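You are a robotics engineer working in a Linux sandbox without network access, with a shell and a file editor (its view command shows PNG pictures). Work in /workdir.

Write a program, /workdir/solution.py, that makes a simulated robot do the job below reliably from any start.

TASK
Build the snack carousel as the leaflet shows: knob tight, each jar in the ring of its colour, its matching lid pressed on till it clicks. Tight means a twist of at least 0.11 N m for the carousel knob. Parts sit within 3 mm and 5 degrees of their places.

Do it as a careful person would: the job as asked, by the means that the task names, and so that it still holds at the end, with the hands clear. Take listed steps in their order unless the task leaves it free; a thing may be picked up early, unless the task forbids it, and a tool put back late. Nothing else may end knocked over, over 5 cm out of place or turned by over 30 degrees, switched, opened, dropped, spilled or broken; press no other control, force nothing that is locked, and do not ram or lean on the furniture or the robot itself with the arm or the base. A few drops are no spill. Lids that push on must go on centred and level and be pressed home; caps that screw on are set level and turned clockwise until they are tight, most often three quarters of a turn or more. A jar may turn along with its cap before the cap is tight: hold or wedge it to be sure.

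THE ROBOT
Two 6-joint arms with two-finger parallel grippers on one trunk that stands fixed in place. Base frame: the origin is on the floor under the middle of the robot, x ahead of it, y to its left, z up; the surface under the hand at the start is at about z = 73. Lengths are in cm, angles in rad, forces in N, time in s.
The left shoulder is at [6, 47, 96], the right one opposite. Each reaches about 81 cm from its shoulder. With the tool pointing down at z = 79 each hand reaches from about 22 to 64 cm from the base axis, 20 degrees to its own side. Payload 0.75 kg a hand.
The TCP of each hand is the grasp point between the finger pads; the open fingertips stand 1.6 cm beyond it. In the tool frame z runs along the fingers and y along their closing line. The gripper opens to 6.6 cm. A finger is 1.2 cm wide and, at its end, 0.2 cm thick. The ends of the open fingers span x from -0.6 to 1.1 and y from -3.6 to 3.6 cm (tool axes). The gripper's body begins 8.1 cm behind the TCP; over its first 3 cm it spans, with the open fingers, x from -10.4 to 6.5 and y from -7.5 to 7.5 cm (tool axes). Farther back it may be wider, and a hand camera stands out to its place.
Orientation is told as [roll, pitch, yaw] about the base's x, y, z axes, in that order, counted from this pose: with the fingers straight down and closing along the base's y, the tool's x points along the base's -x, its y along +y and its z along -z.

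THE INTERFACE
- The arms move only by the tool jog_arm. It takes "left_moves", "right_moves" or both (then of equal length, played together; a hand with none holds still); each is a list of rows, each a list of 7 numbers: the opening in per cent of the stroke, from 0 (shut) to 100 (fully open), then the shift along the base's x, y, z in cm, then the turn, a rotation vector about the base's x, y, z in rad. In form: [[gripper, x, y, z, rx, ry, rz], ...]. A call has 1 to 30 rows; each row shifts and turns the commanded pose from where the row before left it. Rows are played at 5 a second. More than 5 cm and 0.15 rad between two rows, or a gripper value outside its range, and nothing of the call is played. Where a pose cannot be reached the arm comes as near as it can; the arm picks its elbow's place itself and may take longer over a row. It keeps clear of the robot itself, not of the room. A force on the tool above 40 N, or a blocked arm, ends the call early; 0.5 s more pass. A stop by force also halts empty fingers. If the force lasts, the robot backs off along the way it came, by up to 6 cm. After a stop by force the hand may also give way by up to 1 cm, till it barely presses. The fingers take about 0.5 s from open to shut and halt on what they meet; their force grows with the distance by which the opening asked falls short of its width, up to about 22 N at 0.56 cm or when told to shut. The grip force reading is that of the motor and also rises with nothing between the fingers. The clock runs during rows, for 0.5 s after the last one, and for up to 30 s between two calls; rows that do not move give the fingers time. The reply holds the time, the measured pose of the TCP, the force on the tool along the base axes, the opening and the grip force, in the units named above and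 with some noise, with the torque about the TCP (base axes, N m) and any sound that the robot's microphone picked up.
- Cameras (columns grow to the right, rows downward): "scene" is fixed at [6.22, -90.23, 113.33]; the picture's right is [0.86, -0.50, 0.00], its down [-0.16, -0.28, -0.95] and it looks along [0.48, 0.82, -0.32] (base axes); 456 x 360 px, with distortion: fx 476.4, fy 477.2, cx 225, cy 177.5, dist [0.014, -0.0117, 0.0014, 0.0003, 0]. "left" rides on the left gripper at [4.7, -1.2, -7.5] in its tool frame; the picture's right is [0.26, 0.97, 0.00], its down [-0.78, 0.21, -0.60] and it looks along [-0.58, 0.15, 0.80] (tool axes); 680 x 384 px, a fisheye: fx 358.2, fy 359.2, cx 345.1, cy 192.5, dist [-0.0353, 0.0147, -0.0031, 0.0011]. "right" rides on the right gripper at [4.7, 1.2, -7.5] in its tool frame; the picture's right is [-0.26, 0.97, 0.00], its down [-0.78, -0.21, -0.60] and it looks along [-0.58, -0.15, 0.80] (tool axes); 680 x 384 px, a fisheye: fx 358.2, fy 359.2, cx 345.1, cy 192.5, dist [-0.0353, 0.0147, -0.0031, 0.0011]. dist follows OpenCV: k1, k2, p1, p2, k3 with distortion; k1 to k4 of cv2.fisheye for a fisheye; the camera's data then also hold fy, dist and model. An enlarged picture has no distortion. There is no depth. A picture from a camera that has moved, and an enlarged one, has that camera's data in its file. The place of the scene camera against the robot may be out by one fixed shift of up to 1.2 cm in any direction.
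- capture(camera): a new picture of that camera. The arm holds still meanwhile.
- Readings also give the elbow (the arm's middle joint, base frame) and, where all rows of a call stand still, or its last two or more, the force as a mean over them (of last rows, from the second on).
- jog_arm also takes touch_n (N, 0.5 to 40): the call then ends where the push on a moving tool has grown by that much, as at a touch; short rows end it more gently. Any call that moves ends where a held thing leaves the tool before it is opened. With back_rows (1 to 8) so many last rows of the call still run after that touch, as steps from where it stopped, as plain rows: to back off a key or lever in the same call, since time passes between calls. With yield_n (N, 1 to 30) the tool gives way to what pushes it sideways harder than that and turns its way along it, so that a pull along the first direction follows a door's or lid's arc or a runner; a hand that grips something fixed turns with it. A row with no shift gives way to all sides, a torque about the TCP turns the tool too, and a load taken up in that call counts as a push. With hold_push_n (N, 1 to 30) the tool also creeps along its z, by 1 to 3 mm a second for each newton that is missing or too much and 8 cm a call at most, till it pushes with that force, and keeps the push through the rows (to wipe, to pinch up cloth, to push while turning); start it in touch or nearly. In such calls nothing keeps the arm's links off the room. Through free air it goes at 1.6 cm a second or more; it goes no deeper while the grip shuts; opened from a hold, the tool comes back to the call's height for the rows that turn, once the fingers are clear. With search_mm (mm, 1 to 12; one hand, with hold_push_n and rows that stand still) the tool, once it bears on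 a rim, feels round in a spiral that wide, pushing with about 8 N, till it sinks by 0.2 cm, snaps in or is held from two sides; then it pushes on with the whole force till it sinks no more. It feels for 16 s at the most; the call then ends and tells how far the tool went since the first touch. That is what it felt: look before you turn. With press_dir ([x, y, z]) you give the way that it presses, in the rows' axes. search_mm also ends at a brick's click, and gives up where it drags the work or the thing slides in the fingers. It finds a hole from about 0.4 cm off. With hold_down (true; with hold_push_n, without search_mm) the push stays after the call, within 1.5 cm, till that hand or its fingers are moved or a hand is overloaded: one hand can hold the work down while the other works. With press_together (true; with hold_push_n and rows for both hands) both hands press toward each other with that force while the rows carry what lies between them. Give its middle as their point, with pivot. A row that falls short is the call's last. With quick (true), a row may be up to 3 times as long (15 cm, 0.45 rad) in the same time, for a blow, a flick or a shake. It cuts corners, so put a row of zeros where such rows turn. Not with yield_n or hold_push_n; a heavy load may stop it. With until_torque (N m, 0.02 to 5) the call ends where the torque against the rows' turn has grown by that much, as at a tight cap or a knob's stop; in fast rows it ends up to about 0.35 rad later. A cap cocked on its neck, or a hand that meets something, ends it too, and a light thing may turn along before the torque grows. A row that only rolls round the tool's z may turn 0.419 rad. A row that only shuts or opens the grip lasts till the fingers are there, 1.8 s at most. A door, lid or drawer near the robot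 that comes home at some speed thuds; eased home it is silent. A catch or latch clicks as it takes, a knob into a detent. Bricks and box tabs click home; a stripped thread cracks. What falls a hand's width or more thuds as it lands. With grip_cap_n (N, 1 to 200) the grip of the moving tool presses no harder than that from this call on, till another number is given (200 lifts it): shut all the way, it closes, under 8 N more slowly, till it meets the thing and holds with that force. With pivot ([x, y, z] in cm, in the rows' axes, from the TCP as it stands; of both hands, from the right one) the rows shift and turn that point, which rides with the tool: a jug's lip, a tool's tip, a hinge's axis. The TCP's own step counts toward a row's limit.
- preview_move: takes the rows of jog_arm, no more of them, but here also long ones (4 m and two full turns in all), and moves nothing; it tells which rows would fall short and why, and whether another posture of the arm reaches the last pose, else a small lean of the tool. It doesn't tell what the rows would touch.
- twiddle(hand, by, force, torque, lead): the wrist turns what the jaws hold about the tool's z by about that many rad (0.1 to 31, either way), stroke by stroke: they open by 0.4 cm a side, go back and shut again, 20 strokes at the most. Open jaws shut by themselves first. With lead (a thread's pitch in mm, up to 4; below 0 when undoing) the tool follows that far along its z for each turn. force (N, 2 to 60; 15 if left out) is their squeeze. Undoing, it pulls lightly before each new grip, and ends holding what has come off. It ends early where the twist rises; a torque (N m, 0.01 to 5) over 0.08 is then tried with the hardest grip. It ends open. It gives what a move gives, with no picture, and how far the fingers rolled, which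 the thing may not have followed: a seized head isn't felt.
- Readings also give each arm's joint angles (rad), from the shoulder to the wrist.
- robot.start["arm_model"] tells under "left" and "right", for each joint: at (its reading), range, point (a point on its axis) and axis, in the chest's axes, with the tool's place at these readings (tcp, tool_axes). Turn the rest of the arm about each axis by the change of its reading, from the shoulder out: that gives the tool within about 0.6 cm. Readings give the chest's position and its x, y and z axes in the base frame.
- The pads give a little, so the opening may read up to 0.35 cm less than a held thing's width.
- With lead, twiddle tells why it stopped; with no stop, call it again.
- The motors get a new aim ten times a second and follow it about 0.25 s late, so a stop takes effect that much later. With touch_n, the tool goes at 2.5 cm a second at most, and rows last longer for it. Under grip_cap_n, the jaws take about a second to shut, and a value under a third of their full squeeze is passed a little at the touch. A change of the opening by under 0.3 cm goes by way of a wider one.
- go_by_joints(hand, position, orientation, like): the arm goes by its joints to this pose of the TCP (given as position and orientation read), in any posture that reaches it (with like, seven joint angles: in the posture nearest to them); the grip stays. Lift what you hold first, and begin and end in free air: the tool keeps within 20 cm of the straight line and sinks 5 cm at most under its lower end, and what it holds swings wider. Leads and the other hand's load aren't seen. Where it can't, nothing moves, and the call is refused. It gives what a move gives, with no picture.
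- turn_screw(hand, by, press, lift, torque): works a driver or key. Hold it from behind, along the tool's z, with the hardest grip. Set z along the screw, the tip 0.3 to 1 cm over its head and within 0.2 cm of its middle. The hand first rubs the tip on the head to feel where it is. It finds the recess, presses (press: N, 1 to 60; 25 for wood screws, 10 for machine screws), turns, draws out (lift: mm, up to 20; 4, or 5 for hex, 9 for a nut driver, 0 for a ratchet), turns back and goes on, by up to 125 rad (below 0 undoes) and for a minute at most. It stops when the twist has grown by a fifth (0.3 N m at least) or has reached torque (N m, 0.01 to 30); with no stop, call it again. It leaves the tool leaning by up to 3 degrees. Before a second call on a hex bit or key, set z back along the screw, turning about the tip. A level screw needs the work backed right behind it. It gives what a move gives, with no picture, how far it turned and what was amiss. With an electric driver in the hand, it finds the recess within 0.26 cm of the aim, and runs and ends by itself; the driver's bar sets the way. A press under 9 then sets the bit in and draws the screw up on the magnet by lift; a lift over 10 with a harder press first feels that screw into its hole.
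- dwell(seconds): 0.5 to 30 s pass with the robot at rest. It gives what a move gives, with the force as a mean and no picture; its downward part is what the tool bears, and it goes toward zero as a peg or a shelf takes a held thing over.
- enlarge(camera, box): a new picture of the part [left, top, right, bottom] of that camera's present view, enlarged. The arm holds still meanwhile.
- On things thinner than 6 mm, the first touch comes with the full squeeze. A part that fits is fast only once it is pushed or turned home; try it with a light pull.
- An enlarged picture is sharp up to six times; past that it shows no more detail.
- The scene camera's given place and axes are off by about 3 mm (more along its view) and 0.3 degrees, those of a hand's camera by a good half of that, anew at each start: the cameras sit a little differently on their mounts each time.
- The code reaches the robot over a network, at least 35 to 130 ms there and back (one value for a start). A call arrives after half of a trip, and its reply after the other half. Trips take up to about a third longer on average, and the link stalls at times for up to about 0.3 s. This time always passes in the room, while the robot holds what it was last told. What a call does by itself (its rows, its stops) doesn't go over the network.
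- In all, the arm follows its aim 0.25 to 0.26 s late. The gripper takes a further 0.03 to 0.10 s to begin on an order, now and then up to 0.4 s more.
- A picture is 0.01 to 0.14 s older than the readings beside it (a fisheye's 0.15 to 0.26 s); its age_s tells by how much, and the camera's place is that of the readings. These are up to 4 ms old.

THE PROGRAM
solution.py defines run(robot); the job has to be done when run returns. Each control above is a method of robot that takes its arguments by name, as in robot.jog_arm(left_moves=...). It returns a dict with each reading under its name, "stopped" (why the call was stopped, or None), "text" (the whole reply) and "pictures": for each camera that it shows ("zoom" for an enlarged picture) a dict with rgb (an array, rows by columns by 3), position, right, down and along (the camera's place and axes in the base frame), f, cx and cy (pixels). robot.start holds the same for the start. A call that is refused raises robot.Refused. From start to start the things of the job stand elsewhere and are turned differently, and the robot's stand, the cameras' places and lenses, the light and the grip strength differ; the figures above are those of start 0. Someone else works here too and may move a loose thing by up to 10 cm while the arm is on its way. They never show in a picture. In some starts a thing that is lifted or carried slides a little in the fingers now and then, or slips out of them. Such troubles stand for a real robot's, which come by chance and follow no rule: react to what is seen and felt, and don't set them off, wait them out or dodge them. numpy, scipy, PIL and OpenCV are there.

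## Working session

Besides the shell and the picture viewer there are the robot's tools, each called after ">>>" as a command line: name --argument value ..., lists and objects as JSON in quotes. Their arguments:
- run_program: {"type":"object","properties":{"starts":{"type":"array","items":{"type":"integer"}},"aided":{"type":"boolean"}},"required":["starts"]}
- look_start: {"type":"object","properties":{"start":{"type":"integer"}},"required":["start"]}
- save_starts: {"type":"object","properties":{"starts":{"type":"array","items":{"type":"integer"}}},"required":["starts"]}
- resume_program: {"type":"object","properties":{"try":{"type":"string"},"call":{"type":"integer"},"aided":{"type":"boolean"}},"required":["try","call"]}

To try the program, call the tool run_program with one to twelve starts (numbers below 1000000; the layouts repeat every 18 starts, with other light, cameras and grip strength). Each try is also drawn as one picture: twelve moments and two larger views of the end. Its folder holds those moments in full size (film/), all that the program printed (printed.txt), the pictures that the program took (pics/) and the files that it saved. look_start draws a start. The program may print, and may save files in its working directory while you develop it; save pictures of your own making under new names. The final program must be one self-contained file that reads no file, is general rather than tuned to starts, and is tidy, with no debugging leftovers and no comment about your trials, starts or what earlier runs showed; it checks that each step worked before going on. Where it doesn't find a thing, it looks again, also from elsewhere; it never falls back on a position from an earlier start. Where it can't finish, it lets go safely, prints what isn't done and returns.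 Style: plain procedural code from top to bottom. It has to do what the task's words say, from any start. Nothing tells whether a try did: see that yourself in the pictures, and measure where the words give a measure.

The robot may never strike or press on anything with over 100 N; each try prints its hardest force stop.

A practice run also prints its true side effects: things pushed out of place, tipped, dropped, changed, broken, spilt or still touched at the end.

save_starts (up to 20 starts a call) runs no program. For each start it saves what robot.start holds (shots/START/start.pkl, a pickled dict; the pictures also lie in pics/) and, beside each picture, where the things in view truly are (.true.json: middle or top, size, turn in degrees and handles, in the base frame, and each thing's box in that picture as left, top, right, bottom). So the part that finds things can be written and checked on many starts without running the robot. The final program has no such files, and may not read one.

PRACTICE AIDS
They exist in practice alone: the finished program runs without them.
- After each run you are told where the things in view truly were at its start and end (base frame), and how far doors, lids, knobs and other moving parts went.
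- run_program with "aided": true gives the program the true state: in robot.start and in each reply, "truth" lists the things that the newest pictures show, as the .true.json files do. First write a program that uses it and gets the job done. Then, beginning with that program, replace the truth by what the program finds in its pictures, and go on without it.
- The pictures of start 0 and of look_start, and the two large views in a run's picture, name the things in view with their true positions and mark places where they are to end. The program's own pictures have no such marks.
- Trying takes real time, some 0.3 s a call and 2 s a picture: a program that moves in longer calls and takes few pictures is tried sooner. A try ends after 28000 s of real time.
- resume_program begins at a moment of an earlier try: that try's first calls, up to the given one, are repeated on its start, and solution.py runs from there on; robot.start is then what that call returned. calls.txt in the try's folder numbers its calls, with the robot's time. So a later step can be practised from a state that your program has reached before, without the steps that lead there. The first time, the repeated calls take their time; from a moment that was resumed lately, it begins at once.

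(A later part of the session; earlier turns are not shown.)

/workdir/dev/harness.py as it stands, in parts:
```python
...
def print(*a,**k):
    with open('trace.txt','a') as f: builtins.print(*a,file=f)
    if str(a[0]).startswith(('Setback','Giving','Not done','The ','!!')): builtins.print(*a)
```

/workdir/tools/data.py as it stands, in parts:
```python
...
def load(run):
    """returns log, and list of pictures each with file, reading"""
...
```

View /workdir/tmp/a.png

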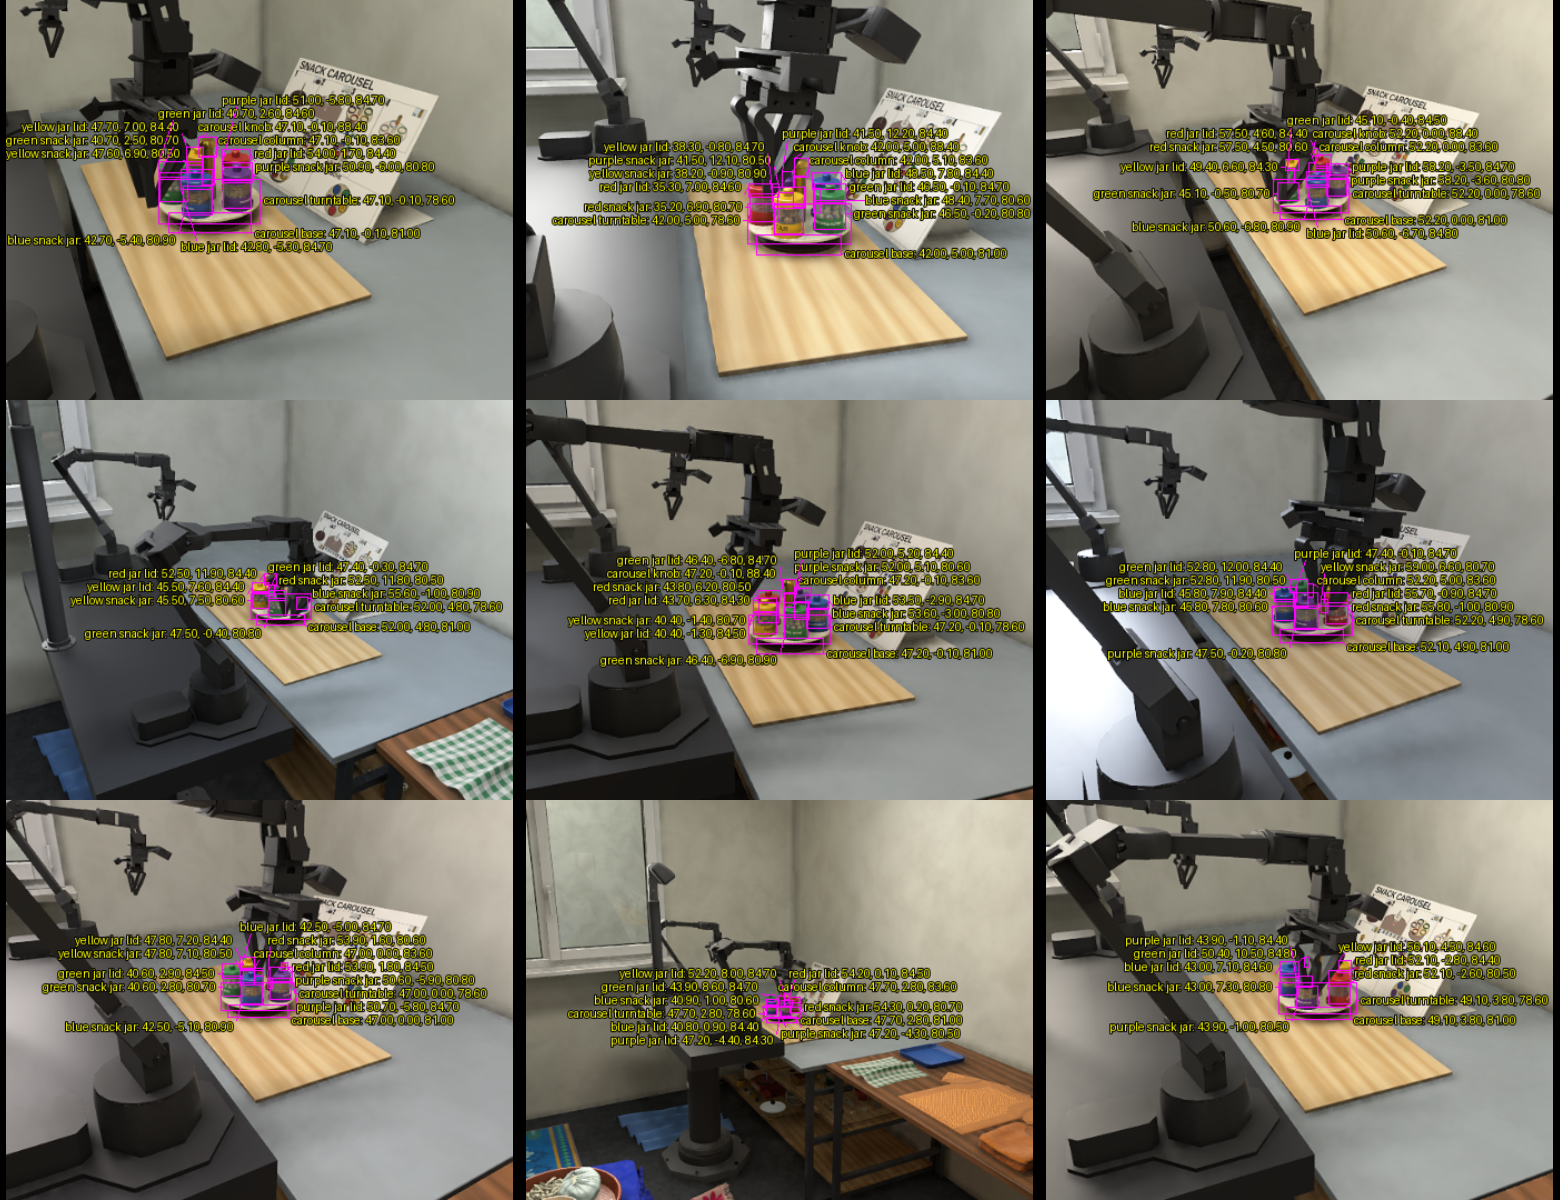

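```bash
cd /workdir && head -5 runs/041_start2000/calls.txt | cut -c1-250; ls runs/041_start2000/pics | head -5; ls runs/041_start2000/pics | wc -l; cat runs/041_start2000/printed.txt; cat tools/replay.py | head -30; cat tools/rp.py | head -20
```

```text
1 2.8 s jog_arm
2 5.1 s jog_arm
3 5.2 s capture
4 8.5 s jog_arm
5 8.5 s capture
000_left.json
000_left.png
000_right.json
000_right.png
000_scene.json
238
Setback: the purple lid caught on its way down.
The carousel is built.
"""replay.py run n: replays the first n pictures of a run without harness (survey) -> tmp/a.png"""
from rp import *
import json
def shots(r):
    out=[]
    for f in sorted(glob.glob(rundir(r)+'/pics/*.json'),key=lambda f:int(os.path.basename(f).split('_')[0])):
        n,h=os.path.basename(f)[:-5].split('_')
        if h in('left','right'): s=json.load(open(f));s['rgb']=cv2.imread(f[:-4]+'png')[:,:,::-1];out.append((int(n),h,s))
    return out
def fresh(r):
    st=pickle.load(open('/workdir/shots/%d/start.pkl'%(int(r.split('start')[1])%18),'rb'));return new_job(Record(start=st))
def feed(job,h,s,opening=6.6,*a):
    arm=job.arms[h];arm.joints=joints_for(arm,reported_camera(s)@inv(arm.camera));arm.opening=opening
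    return study(job,arm,s,*a)
if __name__=='__main__':
    r=sys.argv[1];job=fresh(r);job.surveying=True;ims=[]
    for n,h,s in [x for x in shots(r) if x[0]][:int(sys.argv[2])]:
        seen=feed(job,h,s);print(n,h,seen);ims.append(overlay(job,job.arms[h],s,seen,1))
    mont(ims[int(sys.argv[3]):],'/workdir/tmp/a.png',2,1)
"""helpers for replaying dev runs"""
from show import *
import glob,os
def rundir(r): return sorted(glob.glob('/workdir/runs/'+r+'*'),key=len)[0]
def looks(r): return sorted(int(os.path.basename(f)[4:-4]) for f in glob.glob(rundir(r)+'/jobs/shot*.pkl'))
def refresh(job):
    for t in job.things.values():
        sh=lib.SHAPES.get(t.kind,[]);t.drums=np.array([d[:6] for d in sh]);t.edges=[d[7] for d in sh];t.paints=[t.colour if d[6]=='own' else d[6] for d in sh]
    job.__dict__.setdefault('surveying',False)
    for t in job.things.values(): t.__dict__.setdefault('hunches',[]);t.__dict__.setdefault('sides_tried',[])
    for a in job.arms.values(): a.__dict__.setdefault('camera_shifts',[np.zeros(3)]*9)
    return job
def get(r,n,which='pre'):
    job=refresh(pickle.load(open(f'{rundir(r)}/jobs/{which}{n}.pkl','rb')));hand,shot,wanted,tr=pickle.load(open(f'{rundir(r)}/jobs/shot{n}.pkl','rb'))
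    return job,job.arms[hand],shot,[job.things[w] for w in wanted],tr
def redo(r,n):
    job,arm,shot,w,tr=get(r,n);seen=study(job,arm,shot,w[0] if w else None,job.doubts)
    return job,arm,shot,seen,{short(x['name']):x for x in tr or []}
```

```bash
cd /workdir && python3 - <<'E'
import glob,json,os,cv2,numpy as np
fs=sorted(glob.glob('runs/041_start2000/pics/*.json'),key=lambda f:int(os.path.basename(f).split('_')[0]))
for f in fs[-42:]:
    s=json.load(open(f));print(os.path.basename(f)[:-5],np.round(s['position']).astype(int).tolist(),end=' | ')
ims=[]
for f in fs[-42:]:
    im=cv2.resize(cv2.imread(f[:-4]+'png'),None,fx=.38,fy=.38,interpolation=cv2.INTER_AREA);cv2.putText(im,os.path.basename(f)[:3],(3,14),0,.5,(0,255,255),1);ims.append(im)
cv2.imwrite('tmp/a.png',np.vstack([np.hstack(ims[i:i+6]) for i in range(0,42,6)]))
E
```

```text
410_right [29, 2, 89] | 413_right [29, 2, 95] | 415_right [29, -1, 89] | 417_right [28, -1, 86] | 422_right [37, -6, 96] | 425_right [37, -6, 95] | 454_right [37, -5, 94] | 457_right [38, -6, 96] | 459_right [38, -6, 95] | 467_right [38, -5, 94] | 477_right [38, -6, 100] | 479_right [29, -26, 89] | 481_right [28, -26, 86] | 488_right [32, -2, 96] | 490_right [32, -2, 95] | 495_right [32, -2, 94] | 504_right [31, -3, 99] | 506_right [32, -9, 85] | 512_right [31, -4, 101] | 514_right [29, -17, 89] | 517_right [29, -16, 86] | 522_right [37, -5, 96] | 524_right [37, -5, 95] | 533_right [37, -5, 93] | 544_right [37, -6, 99] | 546_right [50, -10, 85] | 553_right [26, -1, 98] | 555_right [44, -12, 85] | 560_right [42, -12, 98] | 562_right [26, -1, 98] | 564_right [32, -24, 90] | 566_right [32, -24, 87] | 571_right [34, -4, 96] | 573_right [34, -4, 96] | 583_right [34, -4, 95] | 588_right [34, -4, 100] | 590_right [29, -40, 88] | 592_right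 [29, -40, 85] | 598_right [41, -5, 95] | 600_right [41, -5, 94] | 605_right [41, -5, 92] | 615_right [40, -6, 98] | 
```

View /workdir/tmp/a.png

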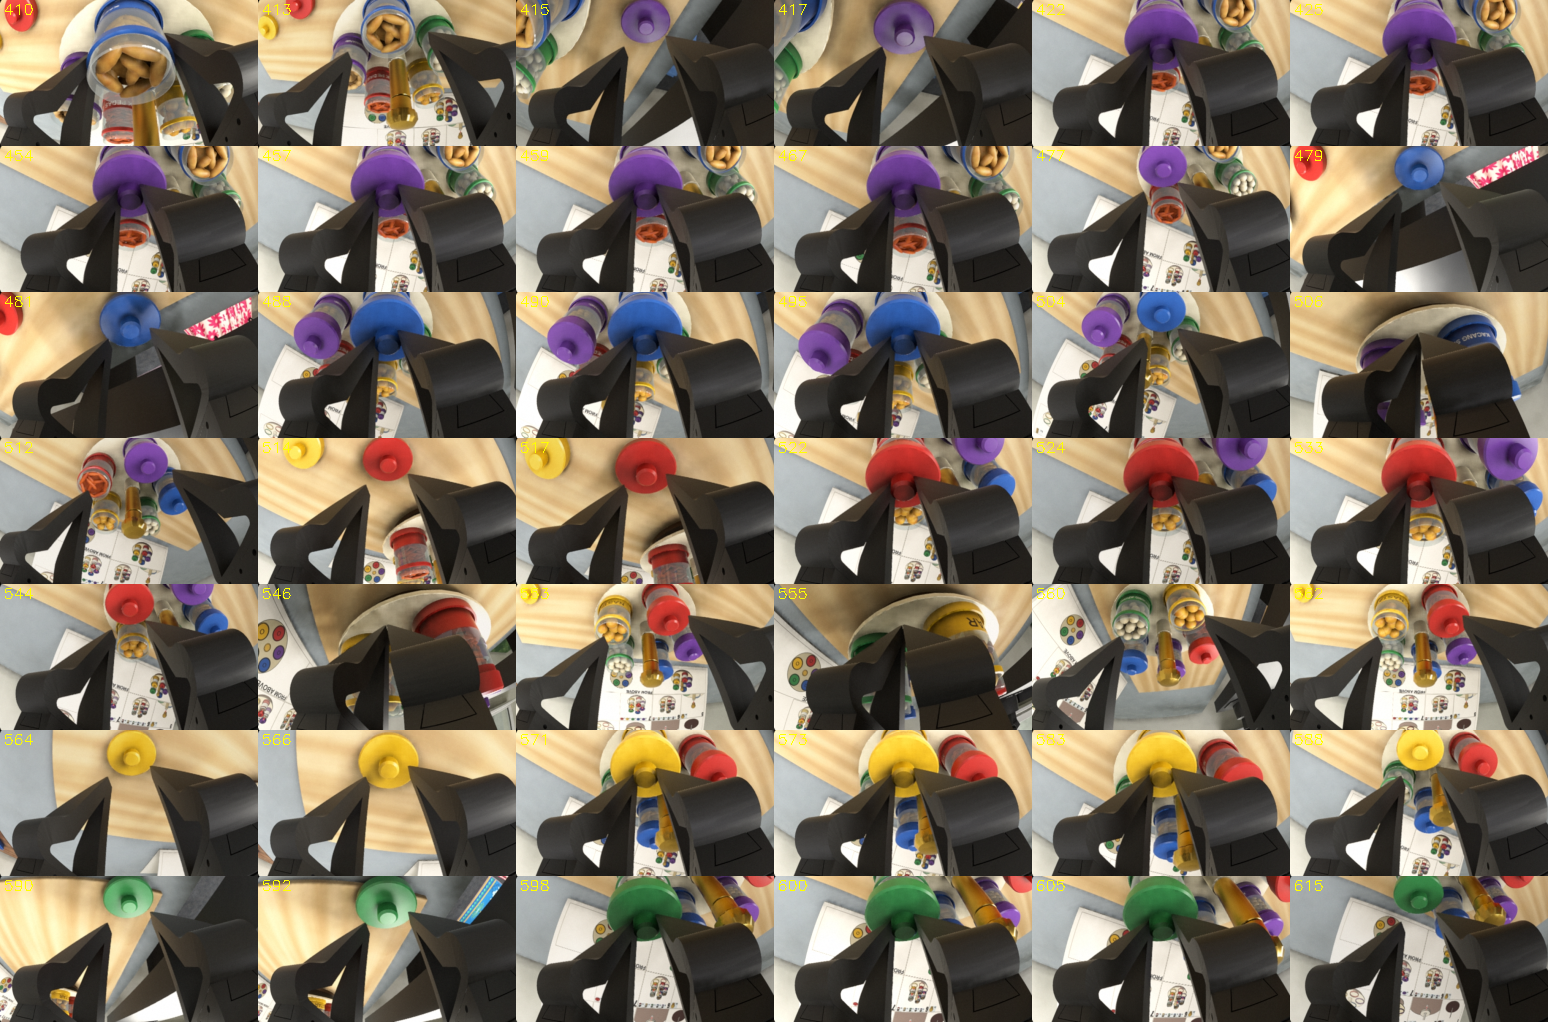

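>>> run_program --starts '[2008,2009,2010,2011,2012,2013,2014,2015,2016,2017]'

```text
start 2008: the program ran to its end; ended at 4247 s after 1639 calls; force stops 0; side effects: none; picture: runs/042_start2008/film.png
truly, at the start (base frame, cm): carousel base middle [47.0, 0.0, 81.0], turned -90.0 degrees; bearing ring middle [28.1, 18.5, 74.3], turned -113.0 degrees; carousel turntable middle [49.5, 28.8, 75.8], turned 176.0 degrees; carousel column middle [33.1, 5.3, 76.9], turned 25.0 degrees; red snack jar middle [36.4, -36.6, 77.4], turned -94.0 degrees; yellow snack jar middle [27.9, -28.7, 77.4], turned -100.0 degrees; green snack jar middle [65.1, -25.9, 76.5], turned -92.0 degrees; blue snack jar middle [47.3, -25.2, 77.4], turned -78.0 degrees; purple snack jar middle [51.1, -33.8, 77.4], turned -31.0 degrees; carousel knob middle [28.8, 28.1, 75.5], turned -6.0 degrees; red jar lid middle [27.9, -5.9, 75.2], turned -113.0 degrees; yellow jar lid middle [36.0, -26.6, 75.2], turned 75.0 degrees; green jar lid middle [49.3, -45.2, 74.3], turned 132.0 degrees; blue jar lid middle [68.5, -40.9, 74.3], turned 7.0 degrees; purple jar lid middle [28.8, -17.8, 75.2], turned -110.0 degrees; carousel board middle [43.5, 0.0, 73.4], turned -90.0 degrees
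truly, at the end (base frame, cm): carousel base middle [46.9, 0.0, 81.0], turned -96.0 degrees; carousel turntable middle [46.9, 0.0, 78.6], turned -80.0 degrees; carousel column middle [46.9, 0.1, 83.6], turned 112.0 degrees; red snack jar middle [40.1, -1.1, 80.7], turned -67.0 degrees; yellow snack jar middle [46.0, -6.8, 80.9], turned -122.0 degrees; green snack jar middle [53.2, -2.9, 80.8], turned 25.0 degrees; blue snack jar middle [51.8, 5.1, 80.5], turned 177.0 degrees; purple snack jar middle [43.6, 6.2, 80.5], turned -148.0 degrees; carousel knob middle [46.9, 0.0, 88.4], turned -62.0 degrees; red jar lid middle [40.1, -1.0, 84.6], turned -114.0 degrees; yellow jar lid middle [36.2, -33.3, 75.2], turned 74.0 degrees; green jar lid middle [53.2, -2.8, 84.6], turned -36.0 degrees; blue jar lid middle [51.8, 5.2, 84.4], turned -98.0 degrees; purple jar lid middle [43.6, 6.3, 84.4], turned 145.0 degrees
Setback: the yellow jar is not where it should be.
Setback: the blue jar is not where it should be.
Setback: the yellow lid is nowhere to be seen.
Setback: the yellow lid is nowhere to be seen.
Setback: the yellow lid is nowhere to be seen.
Setback: the yellow lid is nowhere to be seen.
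Setback: the yellow lid is nowhere to be seen.
Setback: the yellow lid is nowhere to be seen.
Setback: the yellow lid is nowhere to be seen.
Setback: the yellow lid is nowhere to be seen.
Setback: the yellow lid is nowhere to be seen.
Giving up: the yellow lid could not be fitted.
Not done: yellow lid.

start 2009: the program ran to its end; ended at 1200 s after 578 calls; force stops 0; side effects: none; picture: runs/042_start2009/film.png
truly, at the start (base frame, cm): carousel base middle [47.0, 0.0, 81.0], turned -90.0 degrees; bearing ring middle [26.6, -1.4, 74.3], turned 20.0 degrees; carousel turntable middle [46.4, 27.3, 75.8], turned -175.0 degrees; carousel column middle [28.3, 36.3, 76.9], turned 12.0 degrees; red snack jar middle [30.3, -23.9, 77.4], turned -86.0 degrees; yellow snack jar middle [47.1, -18.6, 77.4], turned -146.0 degrees; green snack jar middle [56.0, -16.5, 77.4], turned -92.0 degrees; blue snack jar middle [54.9, -24.1, 77.4], turned 89.0 degrees; purple snack jar middle [60.2, -40.7, 76.9], turned 77.0 degrees; carousel knob middle [27.3, 27.3, 75.5], turned 98.0 degrees; red jar lid middle [29.1, -14.6, 75.2], turned -93.0 degrees; yellow jar lid middle [39.6, -29.4, 75.2], turned -76.0 degrees; green jar lid middle [33.0, -38.8, 75.1], turned -48.0 degrees; blue jar lid middle [46.9, -38.8, 75.1], turned 97.0 degrees; purple jar lid middle [38.7, -16.5, 75.2], turned -90.0 degrees; carousel board middle [43.5, 0.0, 73.4], turned -90.0 degrees
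truly, at the end (base frame, cm): carousel base middle [47.1, 0.1, 81.0], turned -90.0 degrees; carousel turntable middle [47.1, 0.1, 78.6], turned 64.0 degrees; carousel column middle [47.1, 0.1, 83.6], turned -79.0 degrees; red snack jar middle [53.4, -2.9, 80.8], turned -17.0 degrees; yellow snack jar middle [52.0, 5.2, 80.6], turned 57.0 degrees; green snack jar middle [43.8, 6.4, 80.5], turned 138.0 degrees; blue snack jar middle [40.3, -1.1, 80.7], turned 105.0 degrees; purple snack jar middle [46.1, -6.8, 80.9], turned 173.0 degrees; carousel knob middle [47.1, 0.1, 88.4], turned -131.0 degrees; red jar lid middle [53.3, -2.8, 84.7], turned -3.0 degrees; yellow jar lid middle [52.0, 5.3, 84.4], turned -17.0 degrees; green jar lid middle [43.8, 6.5, 84.3], turned 80.0 degrees; blue jar lid middle [40.3, -0.9, 84.5], turned 167.0 degrees; purple jar lid middle [46.1, -6.7, 84.7], turned -2.0 degrees
The carousel is built.

start 2010: the program ran to its end; ended at 1255 s after 622 calls; force stops 0; side effects: none; picture: runs/042_start2010/film.png
truly, at the start (base frame, cm): carousel base middle [52.0, 5.0, 81.0], turned -90.0 degrees; bearing ring middle [34.6, 41.9, 74.3], turned 147.0 degrees; carousel turntable middle [53.0, 29.5, 75.8], turned -65.0 degrees; carousel column middle [32.4, 19.7, 76.9], turned 110.0 degrees; red snack jar middle [76.2, -21.6, 76.5], turned -28.0 degrees; yellow snack jar middle [52.3, -11.5, 77.4], turned -106.0 degrees; green snack jar middle [34.6, -13.1, 77.4], turned 119.0 degrees; blue snack jar middle [52.3, -20.2, 77.4], turned -78.0 degrees; purple snack jar middle [64.0, -32.7, 77.4], turned -167.0 degrees; carousel knob middle [31.9, 34.4, 75.5], turned -25.0 degrees; red jar lid middle [31.0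, 4.2, 75.2], turned -79.0 degrees; yellow jar lid middle [50.1, -40.7, 74.3], turned -177.0 degrees; green jar lid middle [37.4, -26.2, 75.2], turned 115.0 degrees; blue jar lid middle [55.0, -32.2, 75.2], turned -18.0 degrees; purple jar lid middle [43.7, -11.5, 75.2], turned -90.0 degrees; carousel board middle [48.5, 5.0, 73.4], turned -90.0 degrees
truly, at the end (base frame, cm): carousel base middle [52.1, 5.0, 81.0], turned -91.0 degrees; carousel turntable middle [52.1, 5.0, 78.6], turned 100.0 degrees; carousel column middle [52.1, 5.0, 83.6], turned -62.0 degrees; red snack jar middle [58.9, 6.2, 80.7], turned -153.0 degrees; yellow snack jar middle [53.1, 11.9, 80.5], turned 27.0 degrees; green snack jar middle [45.8, 8.2, 80.6], turned 0.0 degrees; blue snack jar middle [47.1, 0.1, 80.8], turned -77.0 degrees; purple snack jar middle [55.4, -1.1, 80.9], turned -35.0 degrees; carousel knob middle [52.1, 5.0, 88.4], turned 105.0 degrees; red jar lid middle [58.9, 6.3, 84.6], turned -3.0 degrees; yellow jar lid middle [53.1, 12.0, 84.4], turned -70.0 degrees; green jar lid middle [45.8, 8.3, 84.4], turned 45.0 degrees; blue jar lid middle [47.1, 0.2, 84.7], turned 59.0 degrees; purple jar lid middle [55.3, -1.0, 84.7], turned 8.0 degrees
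The carousel is built.

start 2011: the program ran to its end; ended at 1333 s after 643 calls; force stops 0; side effects: none; picture: runs/042_start2011/film.png
truly, at the start (base frame, cm): carousel base middle [47.0, 0.0, 81.0], turned -90.0 degrees; bearing ring middle [27.8, 31.1, 74.3], turned 51.0 degrees; carousel turntable middle [48.0, 24.5, 75.8], turned -65.0 degrees; carousel column middle [24.1, 15.0, 76.0], turned 34.0 degrees; red snack jar middle [56.0, -25.2, 77.4], turned -120.0 degrees; yellow snack jar middle [48.0, -21.3, 77.4], turned -8.0 degrees; green snack jar middle [57.2, -16.5, 77.4], turned -122.0 degrees; blue snack jar middle [30.0, -37.5, 77.4], turned 90.0 degrees; purple snack jar middle [38.8, -23.8, 77.4], turned -84.0 degrees; carousel knob middle [29.0, -0.2, 75.5], turned 64.0 degrees; red jar lid middle [28.9, -20.1, 75.2], turned -13.0 degrees; yellow jar lid middle [60.0, -43.8, 74.3], turned 74.0 degrees; green jar lid middle [46.4, -44.2, 74.3], turned -167.0 degrees; blue jar lid middle [40.4, -33.6, 75.2], turned 58.0 degrees; purple jar lid middle [38.7, -16.5, 75.2], turned -90.0 degrees; carousel board middle [43.5, 0.0, 73.4], turned -90.0 degrees
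truly, at the end (base frame, cm): carousel base middle [47.1, -0.1, 81.0], turned -93.0 degrees; carousel turntable middle [47.1, -0.1, 78.6], turned -179.0 degrees; carousel column middle [47.1, -0.1, 83.6], turned 38.0 degrees; red snack jar middle [47.0, 6.9, 80.5], turned 98.0 degrees; yellow snack jar middle [40.5, 2.1, 80.6], turned -33.0 degrees; green snack jar middle [43.1, -5.7, 80.8], turned -107.0 degrees; blue snack jar middle [51.2, -5.6, 80.9], turned -63.0 degrees; purple snack jar middle [53.8, 2.1, 80.7], turned 23.0 degrees; carousel knob middle [47.1, -0.1, 88.4], turned 86.0 degrees; red jar lid middle [46.9, 7.0, 84.4], turned -44.0 degrees; yellow jar lid middle [40.4, 2.2, 84.5], turned 13.0 degrees; green jar lid middle [43.1, -5.6, 84.7], turned -115.0 degrees; blue jar lid middle [51.2, -5.5, 84.7], turned 142.0 degrees; purple jar lid middle [53.8, 2.2, 84.5], turned 27.0 degrees
Setback: the purple jar slipped out of the fingers.
Setback: the blue lid is not where it should be.
Setback: the red lid is not where it should be.
The carousel is built.

start 2012: the program ran to its end; ended at 1292 s after 664 calls; force stops 0; side effects: none; picture: runs/042_start2012/film.png
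truly, at the start (base frame, cm): carousel base middle [52.0, 5.0, 81.0], turned -90.0 degrees; bearing ring middle [31.3, 21.7, 74.3], turned 136.0 degrees; carousel turntable middle [53.0, 29.5, 75.8], turned -65.0 degrees; carousel column middle [29.3, 34.5, 76.0], turned 142.0 degrees; red snack jar middle [62.2, -19.5, 77.4], turned 168.0 degrees; yellow snack jar middle [35.4, -14.8, 77.4], turned 134.0 degrees; green snack jar middle [61.0, -11.5, 77.4], turned -92.0 degrees; blue snack jar middle [51.9, -17.0, 77.4], turned 106.0 degrees; purple snack jar middle [63.5, -32.0, 77.4], turned -153.0 degrees; carousel knob middle [36.8, 50.2, 74.6], turned -144.0 degrees; red jar lid middle [41.2, -24.7, 75.2], turned -16.0 degrees; yellow jar lid middle [53.9, -39.1, 74.3], turned -167.0 degrees; green jar lid middle [31.9, -25.0, 75.2], turned -138.0 degrees; blue jar lid middle [38.5, -35.1, 74.9], turned 10.0 degrees; purple jar lid middle [31.6, 7.8, 75.2], turned 42.0 degrees; carousel board middle [48.5, 5.0, 73.4], turned -90.0 degrees
truly, at the end (base frame, cm): carousel base middle [51.9, 5.0, 81.0], turned -89.0 degrees; carousel turntable middle [51.9, 5.0, 78.6], turned -41.0 degrees; carousel column middle [51.9, 5.1, 83.6], turned 176.0 degrees; red snack jar middle [47.3, -0.1, 80.8], turned 178.0 degrees; yellow snack jar middle [55.5, -0.9, 80.9], turned -173.0 degrees; green snack jar middle [58.7, 6.6, 80.7], turned 35.0 degrees; blue snack jar middle [52.5, 12.0, 80.5], turned -18.0 degrees; purple snack jar middle [45.5, 7.9, 80.6], turned 167.0 degrees; carousel knob middle [51.9, 5.0, 88.4], turned -75.0 degrees; red jar lid middle [47.3, 0.0, 84.7], turned -47.0 degrees; yellow jar lid middle [55.5, -0.8, 84.8], turned -56.0 degrees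; green jar lid middle [58.7, 6.7, 84.6], turned -90.0 degrees; blue jar lid middle [52.5, 12.1, 84.4], turned 19.0 degrees; purple jar lid middle [45.4, 8.0, 84.4], turned -90.0 degrees
The carousel is built.

start 2013: the program ran to its end; ended at 1254 s after 616 calls; force stops 0; side effects: none; picture: runs/042_start2013/film.png
truly, at the start (base frame, cm): carousel base middle [47.0, 0.0, 81.0], turned -90.0 degrees; bearing ring middle [28.0, 39.5, 74.0], turned 138.0 degrees; carousel turntable middle [48.0, 24.5, 75.8], turned -65.0 degrees; carousel column middle [23.4, 30.1, 76.0], turned -177.0 degrees; red snack jar middle [51.2, -32.2, 77.4], turned 147.0 degrees; yellow snack jar middle [28.7, 7.8, 77.4], turned 38.0 degrees; green snack jar middle [72.2, -23.0, 76.5], turned -163.0 degrees; blue snack jar middle [39.1, -46.9, 76.5], turned 26.0 degrees; purple snack jar middle [51.2, -42.8, 76.5], turned -73.0 degrees; carousel knob middle [27.3, 19.5, 75.5], turned -174.0 degrees; red jar lid middle [30.1, -6.7, 75.2], turned 119.0 degrees; yellow jar lid middle [27.1, -30.0, 75.2], turned -88.0 degrees; green jar lid middle [48.1, -19.6, 75.2], turned -107.0 degrees; blue jar lid middle [68.5, -37.4, 74.3], turned 132.0 degrees; purple jar lid middle [35.3, -20.8, 75.2], turned 83.0 degrees; carousel board middle [43.5, 0.0, 73.4], turned -90.0 degrees
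truly, at the end (base frame, cm): carousel base middle [47.0, 0.0, 81.0], turned -90.0 degrees; carousel turntable middle [47.0, 0.0, 78.6], turned -107.0 degrees; carousel column middle [47.0, 0.1, 83.6], turned -173.0 degrees; red snack jar middle [40.4, 2.2, 80.6], turned 118.0 degrees; yellow snack jar middle [43.0, -5.6, 80.8], turned 12.0 degrees; green snack jar middle [51.3, -5.5, 80.9], turned -45.0 degrees; blue snack jar middle [53.6, 2.3, 80.7], turned -74.0 degrees; purple snack jar middle [46.9, 7.0, 80.5], turned 168.0 degrees; carousel knob middle [47.0, 0.0, 88.4], turned -55.0 degrees; red jar lid middle [40.4, 2.3, 84.4], turned 8.0 degrees; yellow jar lid middle [43.0, -5.5, 84.7], turned 3.0 degrees; green jar lid middle [51.2, -5.4, 84.7], turned 32.0 degrees; blue jar lid middle [53.6, 2.4, 84.5], turned -70.0 degrees; purple jar lid middle [46.9, 7.1, 84.4], turned 22.0 degrees
Setback: the turntable caught on its way down.
The carousel is built.

start 2014: the program ran to its end; ended at 1224 s after 597 calls; force stops 0; side effects: none; picture: runs/042_start2014/film.png
truly, at the start (base frame, cm): carousel base middle [47.0, 0.0, 81.0], turned -90.0 degrees; bearing ring middle [28.1, 1.2, 74.3], turned 138.0 degrees; carousel turntable middle [48.0, 24.5, 75.8], turned -65.0 degrees; carousel column middle [31.8, 8.1, 76.9], turned 90.0 degrees; red snack jar middle [56.0, -25.2, 77.4], turned -120.0 degrees; yellow snack jar middle [69.1, -26.0, 76.5], turned 78.0 degrees; green snack jar middle [56.0, -16.5, 77.4], turned -92.0 degrees; blue snack jar middle [50.5, -35.1, 77.4], turned 104.0 degrees; purple snack jar middle [66.5, -34.6, 76.5], turned -103.0 degrees; carousel knob middle [29.1, 23.5, 75.5], turned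 -153.0 degrees; red jar lid middle [29.6, -11.2, 75.2], turned 56.0 degrees; yellow jar lid middle [54.4, -47.7, 74.3], turned 89.0 degrees; green jar lid middle [29.9, -40.8, 74.8], turned 138.0 degrees; blue jar lid middle [41.5, -35.7, 75.2], turned -98.0 degrees; purple jar lid middle [37.3, -20.5, 75.2], turned 5.0 degrees; carousel board middle [43.5, 0.0, 73.4], turned -90.0 degrees
truly, at the end (base frame, cm): carousel base middle [47.2, -0.1, 81.0], turned -90.0 degrees; carousel turntable middle [47.2, -0.1, 78.6], turned 136.0 degrees; carousel column middle [47.2, -0.1, 83.6], turned -52.0 degrees; red snack jar middle [52.1, 4.9, 80.6], turned 119.0 degrees; yellow snack jar middle [43.9, 6.0, 80.5], turned 0.0 degrees; green snack jar middle [40.2, -1.2, 80.7], turned -165.0 degrees; blue snack jar middle [46.2, -6.9, 80.9], turned -147.0 degrees; purple snack jar middle [53.4, -3.2, 80.8], turned 30.0 degrees; carousel knob middle [47.2, -0.1, 88.4], turned 177.0 degrees; red jar lid middle [52.0, 5.0, 84.4], turned -83.0 degrees; yellow jar lid middle [43.9, 6.1, 84.4], turned -13.0 degrees; green jar lid middle [40.2, -1.1, 84.5], turned -60.0 degrees; blue jar lid middle [46.2, -6.8, 84.7], turned -12.0 degrees; purple jar lid middle [53.3, -3.1, 84.7], turned 118.0 degrees
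Setback: the yellow jar stands otherwise than planned.
The carousel is built.

start 2015: the program ran to its end; ended at 1382 s after 686 calls; force stops 0; side effects: none; picture: runs/042_start2015/film.png
truly, at the start (base frame, cm): carousel base middle [52.0, 5.0, 81.0], turned -90.0 degrees; bearing ring middle [30.6, 2.6, 74.1], turned 57.0 degrees; carousel turntable middle [53.0, 29.5, 75.8], turned -65.0 degrees; carousel column middle [29.3, 34.0, 76.0], turned 164.0 degrees; red snack jar middle [35.4, -14.6, 77.4], turned 166.0 degrees; yellow snack jar middle [52.3, -11.5, 77.4], turned -106.0 degrees; green snack jar middle [52.8, -20.0, 77.4], turned 171.0 degrees; blue snack jar middle [72.1, -24.5, 76.5], turned -116.0 degrees; purple snack jar middle [56.4, -41.6, 76.5], turned -53.0 degrees; carousel knob middle [32.0, 22.7, 75.5], turned 52.0 degrees; red jar lid middle [44.5, -21.8, 75.2], turned 98.0 degrees; yellow jar lid middle [43.4, -37.8, 74.3], turned 33.0 degrees; green jar lid middle [61.0, -18.8, 75.2], turned 11.0 degrees; blue jar lid middle [31.0, -23.0, 75.2], turned 76.0 degrees; purple jar lid middle [43.7, -11.5, 75.2], turned -90.0 degrees; carousel board middle [48.5, 5.0, 73.4], turned -90.0 degrees
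truly, at the end (base frame, cm): carousel base middle [52.2, 5.1, 81.0], turned -91.0 degrees; carousel turntable middle [52.2, 5.1, 78.7], turned -37.0 degrees; carousel column middle [52.2, 5.1, 83.6], turned 60.0 degrees; red snack jar middle [48.0, -0.4, 80.9], turned -144.0 degrees; yellow snack jar middle [56.3, -0.6, 80.8], turned -33.0 degrees; green snack jar middle [58.9, 7.2, 80.6], turned 27.0 degrees; blue snack jar middle [52.3, 12.1, 80.5], turned 115.0 degrees; purple snack jar middle [45.6, 7.5, 80.7], turned -49.0 degrees; carousel knob middle [52.2, 5.1, 88.4], turned 31.0 degrees; red jar lid middle [48.0, -0.3, 84.8], turned 166.0 degrees; yellow jar lid middle [56.3, -0.5, 84.7], turned 149.0 degrees; green jar lid middle [59.0, 7.3, 84.4], turned -131.0 degrees; blue jar lid middle [52.4, 12.2, 84.4], turned 152.0 degrees; purple jar lid middle [45.7, 7.6, 84.6], turned -127.0 degrees
Setback: the turntable is not where it should be.
The carousel is built.

start 2016: the program ran to its end; ended at 1173 s after 595 calls; force stops 0; side effects: none; picture: runs/042_start2016/film.png
truly, at the start (base frame, cm): carousel base middle [47.0, 0.0, 81.0], turned -90.0 degrees; bearing ring middle [28.8, -2.6, 74.3], turned 178.0 degrees; carousel turntable middle [48.0, 24.5, 75.8], turned -65.0 degrees; carousel column middle [29.5, 22.6, 76.9], turned 38.0 degrees; red snack jar middle [56.7, -21.2, 77.4], turned -23.0 degrees; yellow snack jar middle [72.6, -31.0, 76.5], turned 151.0 degrees; green snack jar middle [58.0, -44.8, 76.5], turned -94.0 degrees; blue snack jar middle [46.5, -21.4, 77.4], turned 105.0 degrees; purple snack jar middle [58.4, -33.7, 77.4], turned -86.0 degrees; carousel knob middle [30.8, 34.0, 75.5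], turned 76.0 degrees; red jar lid middle [34.5, -24.2, 75.2], turned 13.0 degrees; yellow jar lid middle [46.6, -29.8, 75.2], turned 112.0 degrees; green jar lid middle [36.2, -35.2, 75.2], turned -108.0 degrees; blue jar lid middle [41.3, -44.6, 74.3], turned 83.0 degrees; purple jar lid middle [35.0, -16.4, 75.2], turned 177.0 degrees; carousel board middle [43.5, 0.0, 73.4], turned -90.0 degrees
truly, at the end (base frame, cm): carousel base middle [47.2, -0.1, 81.0], turned -90.0 degrees; carousel turntable middle [47.2, -0.1, 78.6], turned -41.0 degrees; carousel column middle [47.2, -0.1, 83.6], turned 40.0 degrees; red snack jar middle [42.6, -5.3, 80.8], turned 74.0 degrees; yellow snack jar middle [50.7, -6.0, 80.9], turned -109.0 degrees; green snack jar middle [54.0, 1.5, 80.7], turned 54.0 degrees; blue snack jar middle [47.8, 6.8, 80.5], turned 14.0 degrees; purple snack jar middle [40.7, 2.7, 80.6], turned -116.0 degrees; carousel knob middle [47.2, -0.1, 88.4], turned 15.0 degrees; red jar lid middle [42.6, -5.2, 84.7], turned 42.0 degrees; yellow jar lid middle [50.7, -5.9, 84.7], turned -104.0 degrees; green jar lid middle [53.9, 1.6, 84.5], turned 82.0 degrees; blue jar lid middle [47.8, 6.9, 84.4], turned 72.0 degrees; purple jar lid middle [40.7, 2.8, 84.4], turned 89.0 degrees
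The carousel is built.

start 2017: the program ran to its end; ended at 1207 s after 586 calls; force stops 0; side effects: none; picture: runs/042_start2017/film.png
truly, at the start (base frame, cm): carousel base middle [47.0, 0.0, 81.0], turned -90.0 degrees; bearing ring middle [32.0, 15.0, 74.3], turned -90.0 degrees; carousel turntable middle [47.2, 30.5, 75.8], turned -87.0 degrees; carousel column middle [49.8, 16.0, 76.9], turned -106.0 degrees; red snack jar middle [39.8, -15.6, 77.4], turned -88.0 degrees; yellow snack jar middle [47.3, -16.5, 77.4], turned -106.0 degrees; green snack jar middle [56.0, -16.5, 77.4], turned -92.0 degrees; blue snack jar middle [69.7, -23.3, 76.5], turned 85.0 degrees; purple snack jar middle [27.4, -20.7, 77.4], turned 94.0 degrees; carousel knob middle [27.4, 36.2, 75.5], turned -117.0 degrees; red jar lid middle [27.4, 6.0, 75.2], turned 116.0 degrees; yellow jar lid middle [27.9, -4.9, 75.2], turned 167.0 degrees; green jar lid middle [37.3, -27.4, 75.2], turned 104.0 degrees; blue jar lid middle [44.0, -38.6, 75.1], turned -101.0 degrees; purple jar lid middle [39.6, -48.6, 74.3], turned -40.0 degrees; carousel board middle [43.5, 0.0, 73.4], turned -90.0 degrees
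truly, at the end (base frame, cm): carousel base middle [47.6, 0.3, 81.0], turned -96.0 degrees; carousel turntable middle [47.6, 0.3, 78.6], turned 176.0 degrees; carousel column middle [47.6, 0.3, 83.6], turned -169.0 degrees; red snack jar middle [48.1, 7.3, 80.5], turned 134.0 degrees; yellow snack jar middle [41.1, 3.0, 80.7], turned -143.0 degrees; green snack jar middle [43.2, -5.0, 80.9], turned -92.0 degrees; blue snack jar middle [51.4, -5.6, 80.8], turned -170.0 degrees; purple snack jar middle [54.5, 2.0, 80.6], turned -163.0 degrees; carousel knob middle [47.6, 0.3, 88.4], turned 167.0 degrees; red jar lid middle [48.2, 7.4, 84.4], turned -52.0 degrees; yellow jar lid middle [41.2, 3.1, 84.6], turned -39.0 degrees; green jar lid middle [43.2, -4.9, 84.7], turned 122.0 degrees; blue jar lid middle [51.5, -5.5, 84.7], turned 8.0 degrees; purple jar lid middle [54.5, 2.1, 84.4], turned -66.0 degrees
The carousel is built.
```

```bash
cd /workdir; python3 - <<'E'
import glob,json,os,cv2,numpy as np
fs=sorted(glob.glob('runs/042_start2008/pics/*.json'),key=lambda f:int(os.path.basename(f).split('_')[0]))
print(len(fs))
for f in fs[:70]:
    s=json.load(open(f));print(os.path.basename(f)[:-5].replace('_right','r').replace('_left','l'),*np.round(s['position']).astype(int).tolist(),end=' | ')
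ims=[]
for f in fs[3:9]:
    im=cv2.imread(f[:-4]+'png');cv2.putText(im,os.path.basename(f)[:3],(3,14),0,.5,(0,255,255),1);ims.append(im)
cv2.imwrite('tmp/a.png',np.vstack([np.hstack(ims[i:i+2]) for i in range(0,6,2)]))
E
sed -n 1,100p src/04_vision.py
```

```text
586
000l 29 10 110 | 000_scene 1 -5 220 | 000r 30 -23 107 | 004r 20 -24 111 | 006r 23 -10 110 | 009r 35 -12 106 | 011r 40 -27 108 | 014r 37 -47 106 | 016r 21 -43 110 | 019l 20 24 111 | 021l 21 43 110 | 024l 40 27 107 | 027l 24 9 110 | 031r 17 -22 96 | 034r 16 -5 92 | 036r 25 7 98 | 039r 45 -52 104 | 041r 25 -45 106 | 044r 29 -10 108 | 048r 45 -33 108 | 052r 35 -12 106 | 054r 36 -47 106 | 057r 40 -27 108 | 059r 21 -43 110 | 062r 23 -10 110 | 064r 20 -24 111 | 068l 46 53 103 | 071l 26 46 106 | 074l 29 10 108 | 078l 46 33 108 | 082r 52 -36 95 | 084r 62 -46 87 | 087r 53 -27 95 | 089r 46 -52 104 | 091r 25 -45 106 | 094r 29 -10 108 | 097r 45 -33 108 | 101r 35 -12 107 | 103r 36 -47 106 | 105r 40 -27 107 | 108r 21 -43 110 | 110r 23 -9 110 | 112r 20 -24 111 | 116l 46 53 104 | 118l 26 46 106 | 121l 29 10 108 | 125l 46 33 108 | 128l 36 12 106 | 131l 37 48 106 | 133l 41 27 107 | 135l 21 44 109 | 138l 24 10 110 | 140l 21 24 111 | 145r 53 -40 95 | 147r 60 -52 90 | 149r 59 -26 92 | 151r 46 -52 104 | 154r 25 -45 106 | 156r 29 -10 108 | 159r 45 -33 108 | 163r 35 -12 106 | 165r 36 -47 106 | 167r 40 -27 108 | 169r 21 -43 110 | 171r 23 -10 110 | 174r 20 -24 111 | 177l 46 53 104 | 179l 26 46 106 | 182l 29 10 108 | 185l 46 33 108 | # ---------------------------------------------------------------- pictures
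# Points, rays and poses are in the camera's frame here.

def new_picture(job, arm, shot):
    rgb = shot["rgb"].astype(np.float32) / 255
    if arm.balance is None:
        hue, saturation, value = cv2.split(cv2.cvtColor(rgb, cv2.COLOR_RGB2HSV))
        wood = (hue > 18) & (hue < 58) & (saturation > 0.28) & (saturation < 0.6) & (value > 0.45)
        if wood.mean() > 0.05:
            arm.balance = WOOD_RGB / np.median(rgb[wood], 0)
    balanced = cv2.GaussianBlur(rgb, (0, 0), 0.6) * np.float32(1 if arm.balance is None else arm.balance)
    hue, saturation, value = cv2.split(cv2.cvtColor(balanced, cv2.COLOR_RGB2HSV))
    channels = (np.where(hue > 340, hue - 360, hue), saturation, value)
    paints = [np.prod([np.clip(np.minimum((channel - a) / (b - a), (d - channel) / (d - c)), 0, 1)
                       for channel, (a, b, c, d) in zip(channels, limits)], 0)
              for limits in [*PAINTS.values(), YELLOW_IN_GLARE]]
    paints[1] = np.maximum(paints[1], paints.pop())
    picture = Record(arm=arm, focal=np.array([shot["f"], shot["fy"]]), centre=np.array([shot["cx"], shot["cy"]]),
                     lens=np.r_[np.array(shot["dist"])[::-1], 1], size=np.array(value.shape[::-1]), value=value,
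                     smooth=cv2.GaussianBlur(np.sqrt(rgb), (0, 0), 0.7), paints=np.array(paints))
    rays = rays_through(picture, grid(*[np.arange(1.5, length, 4) for length in picture.size]))
    covered = behind_fingers(job, arm, 100 * rays).reshape(picture.size // 4).T
    picture.open = ~np.kron(covered, np.ones((4, 4), bool))
    picture.open[:3] = picture.open[-3:] = picture.open[:, :3] = picture.open[:, -3:] = False
    picture.edge_gaps = edge_gaps(picture.smooth)
    return picture


def edge_gaps(image):
    """For each of eight directions, how far each pixel is from an edge that runs that way."""
    rates = np.array([cv2.Sobel(image, cv2.CV_32F, *order) for order in ((1, 0), (0, 1))])
    across, down = np.take_along_axis(rates, np.square(rates).sum(0).argmax(-1)[None, ..., None], -1)[..., 0]
    edges = cv2.Canny(np.int16(1000 * across), np.int16(1000 * down), 70, 140, L2gradient=True) > 0
    runs = np.arctan2(across, -down) * 8 / np.pi
    return np.array([cv2.distanceTransform(np.uint8(~edges | (np.abs((runs - way + 4) % 8 - 4) > 0.9)), cv2.DIST_L2, 3)
                     for way in range(8)])


def project(picture, points):
    out = np.hypot(points[..., 0], points[..., 1]) + 1e-9
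    angle = np.arctan2(out, points[..., 2])
    scale = angle * np.polyval(picture.lens, angle * angle) / out
    return points[..., :2] * scale[..., None] * picture.focal + picture.centre


def rays_through(picture, pixels):
    flat = (pixels - picture.centre) / picture.focal
    angle = bent = norm(flat, axis=-1, keepdims=True)
    for _ in range(4):
        angle = bent / np.polyval(picture.lens, angle * angle)
    return np.concatenate([unit(flat) * np.sin(angle), np.cos(angle)], -1)


def cells_of(picture, points):
    pixels = np.clip(project(picture, points) + 0.5, 0, picture.size - 1).astype(int)
    return pixels[..., 1], pixels[..., 0]


def behind_fingers(job, arm, points, margin=0.1):
    """Whether a finger, taken as a wedge with five faces, hides each point."""
    mount = mount_of(arm, job.state)
    x, y, z = np.vstack([mount[:3, 3], carry(mount, points)]).T
    back = FINGERTIP - z
    covered = np.zeros(len(points), bool)
    for side in (-1, 1):
        out = side * y - arm.opening / 2
        beyond = np.array([-back, .104 * back - out, out - .51 - .4 * back,
                           -.13 - .37 * back - x, x - .76 - .23 * back]) - margin
        eye, change = beyond[:, :1], beyond[:, 1:] - beyond[:, :1] + 1e-12
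        enter = np.where(change < 0, -eye / change, 0).max(0)
        leave = np.where(change > 0, -eye / change, 1).min(0)
        covered |= np.maximum(enter, 0) < np.minimum(leave, 1)
    return covered


def cast(thing, pose, rays, grow=0.0):
    """How far each ray goes till it meets each drum of the thing; inf where it misses."""
    eye, rays = inv(pose)[:3, 3], rays @ pose[:3, :3] + 1e-9
    x, y, outer, inner, low, high = thing.drums.T[..., None]
    flat = rays[:, 0] ** 2 + rays[:, 1] ** 2
    middle = ((x - eye[0]) * rays[:, 0] + (y - eye[1]) * rays[:, 1]) / flat
    miss = (x - eye[0]) ** 2 + (y - eye[1]) ** 2 - middle ** 2 * flat
    through, hollow = (np.sqrt(np.maximum(radius ** 2 - miss, 0) / flat)
                       for radius in (outer + grow, np.maximum(inner - grow, 0) * (inner > 0)))
    ends = (low - grow - eye[2]) / rays[:, 2], (high + grow - eye[2]) / rays[:, 2]
    enter = np.maximum(np.minimum(*ends), middle - through)
    enter = np.where(np.abs(enter - middle) < hollow, middle + hollow, enter)
    return np.where((0 < enter) & (enter < np.minimum(np.maximum(*ends), middle + through)), enter, np.inf)


def seen_pose(picture, thing, state):
    return inv(camera_of(picture.arm, state)) @ pose_of(thing, state)


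def others_in(job, picture, thing):
    to_camera = inv(camera_of(picture.arm, job.state))
    return [(other, to_camera @ where(job, other)) for other in job.things.values()
            if other.known and not other.misses and other is not thing and other.kind != "board"]
```

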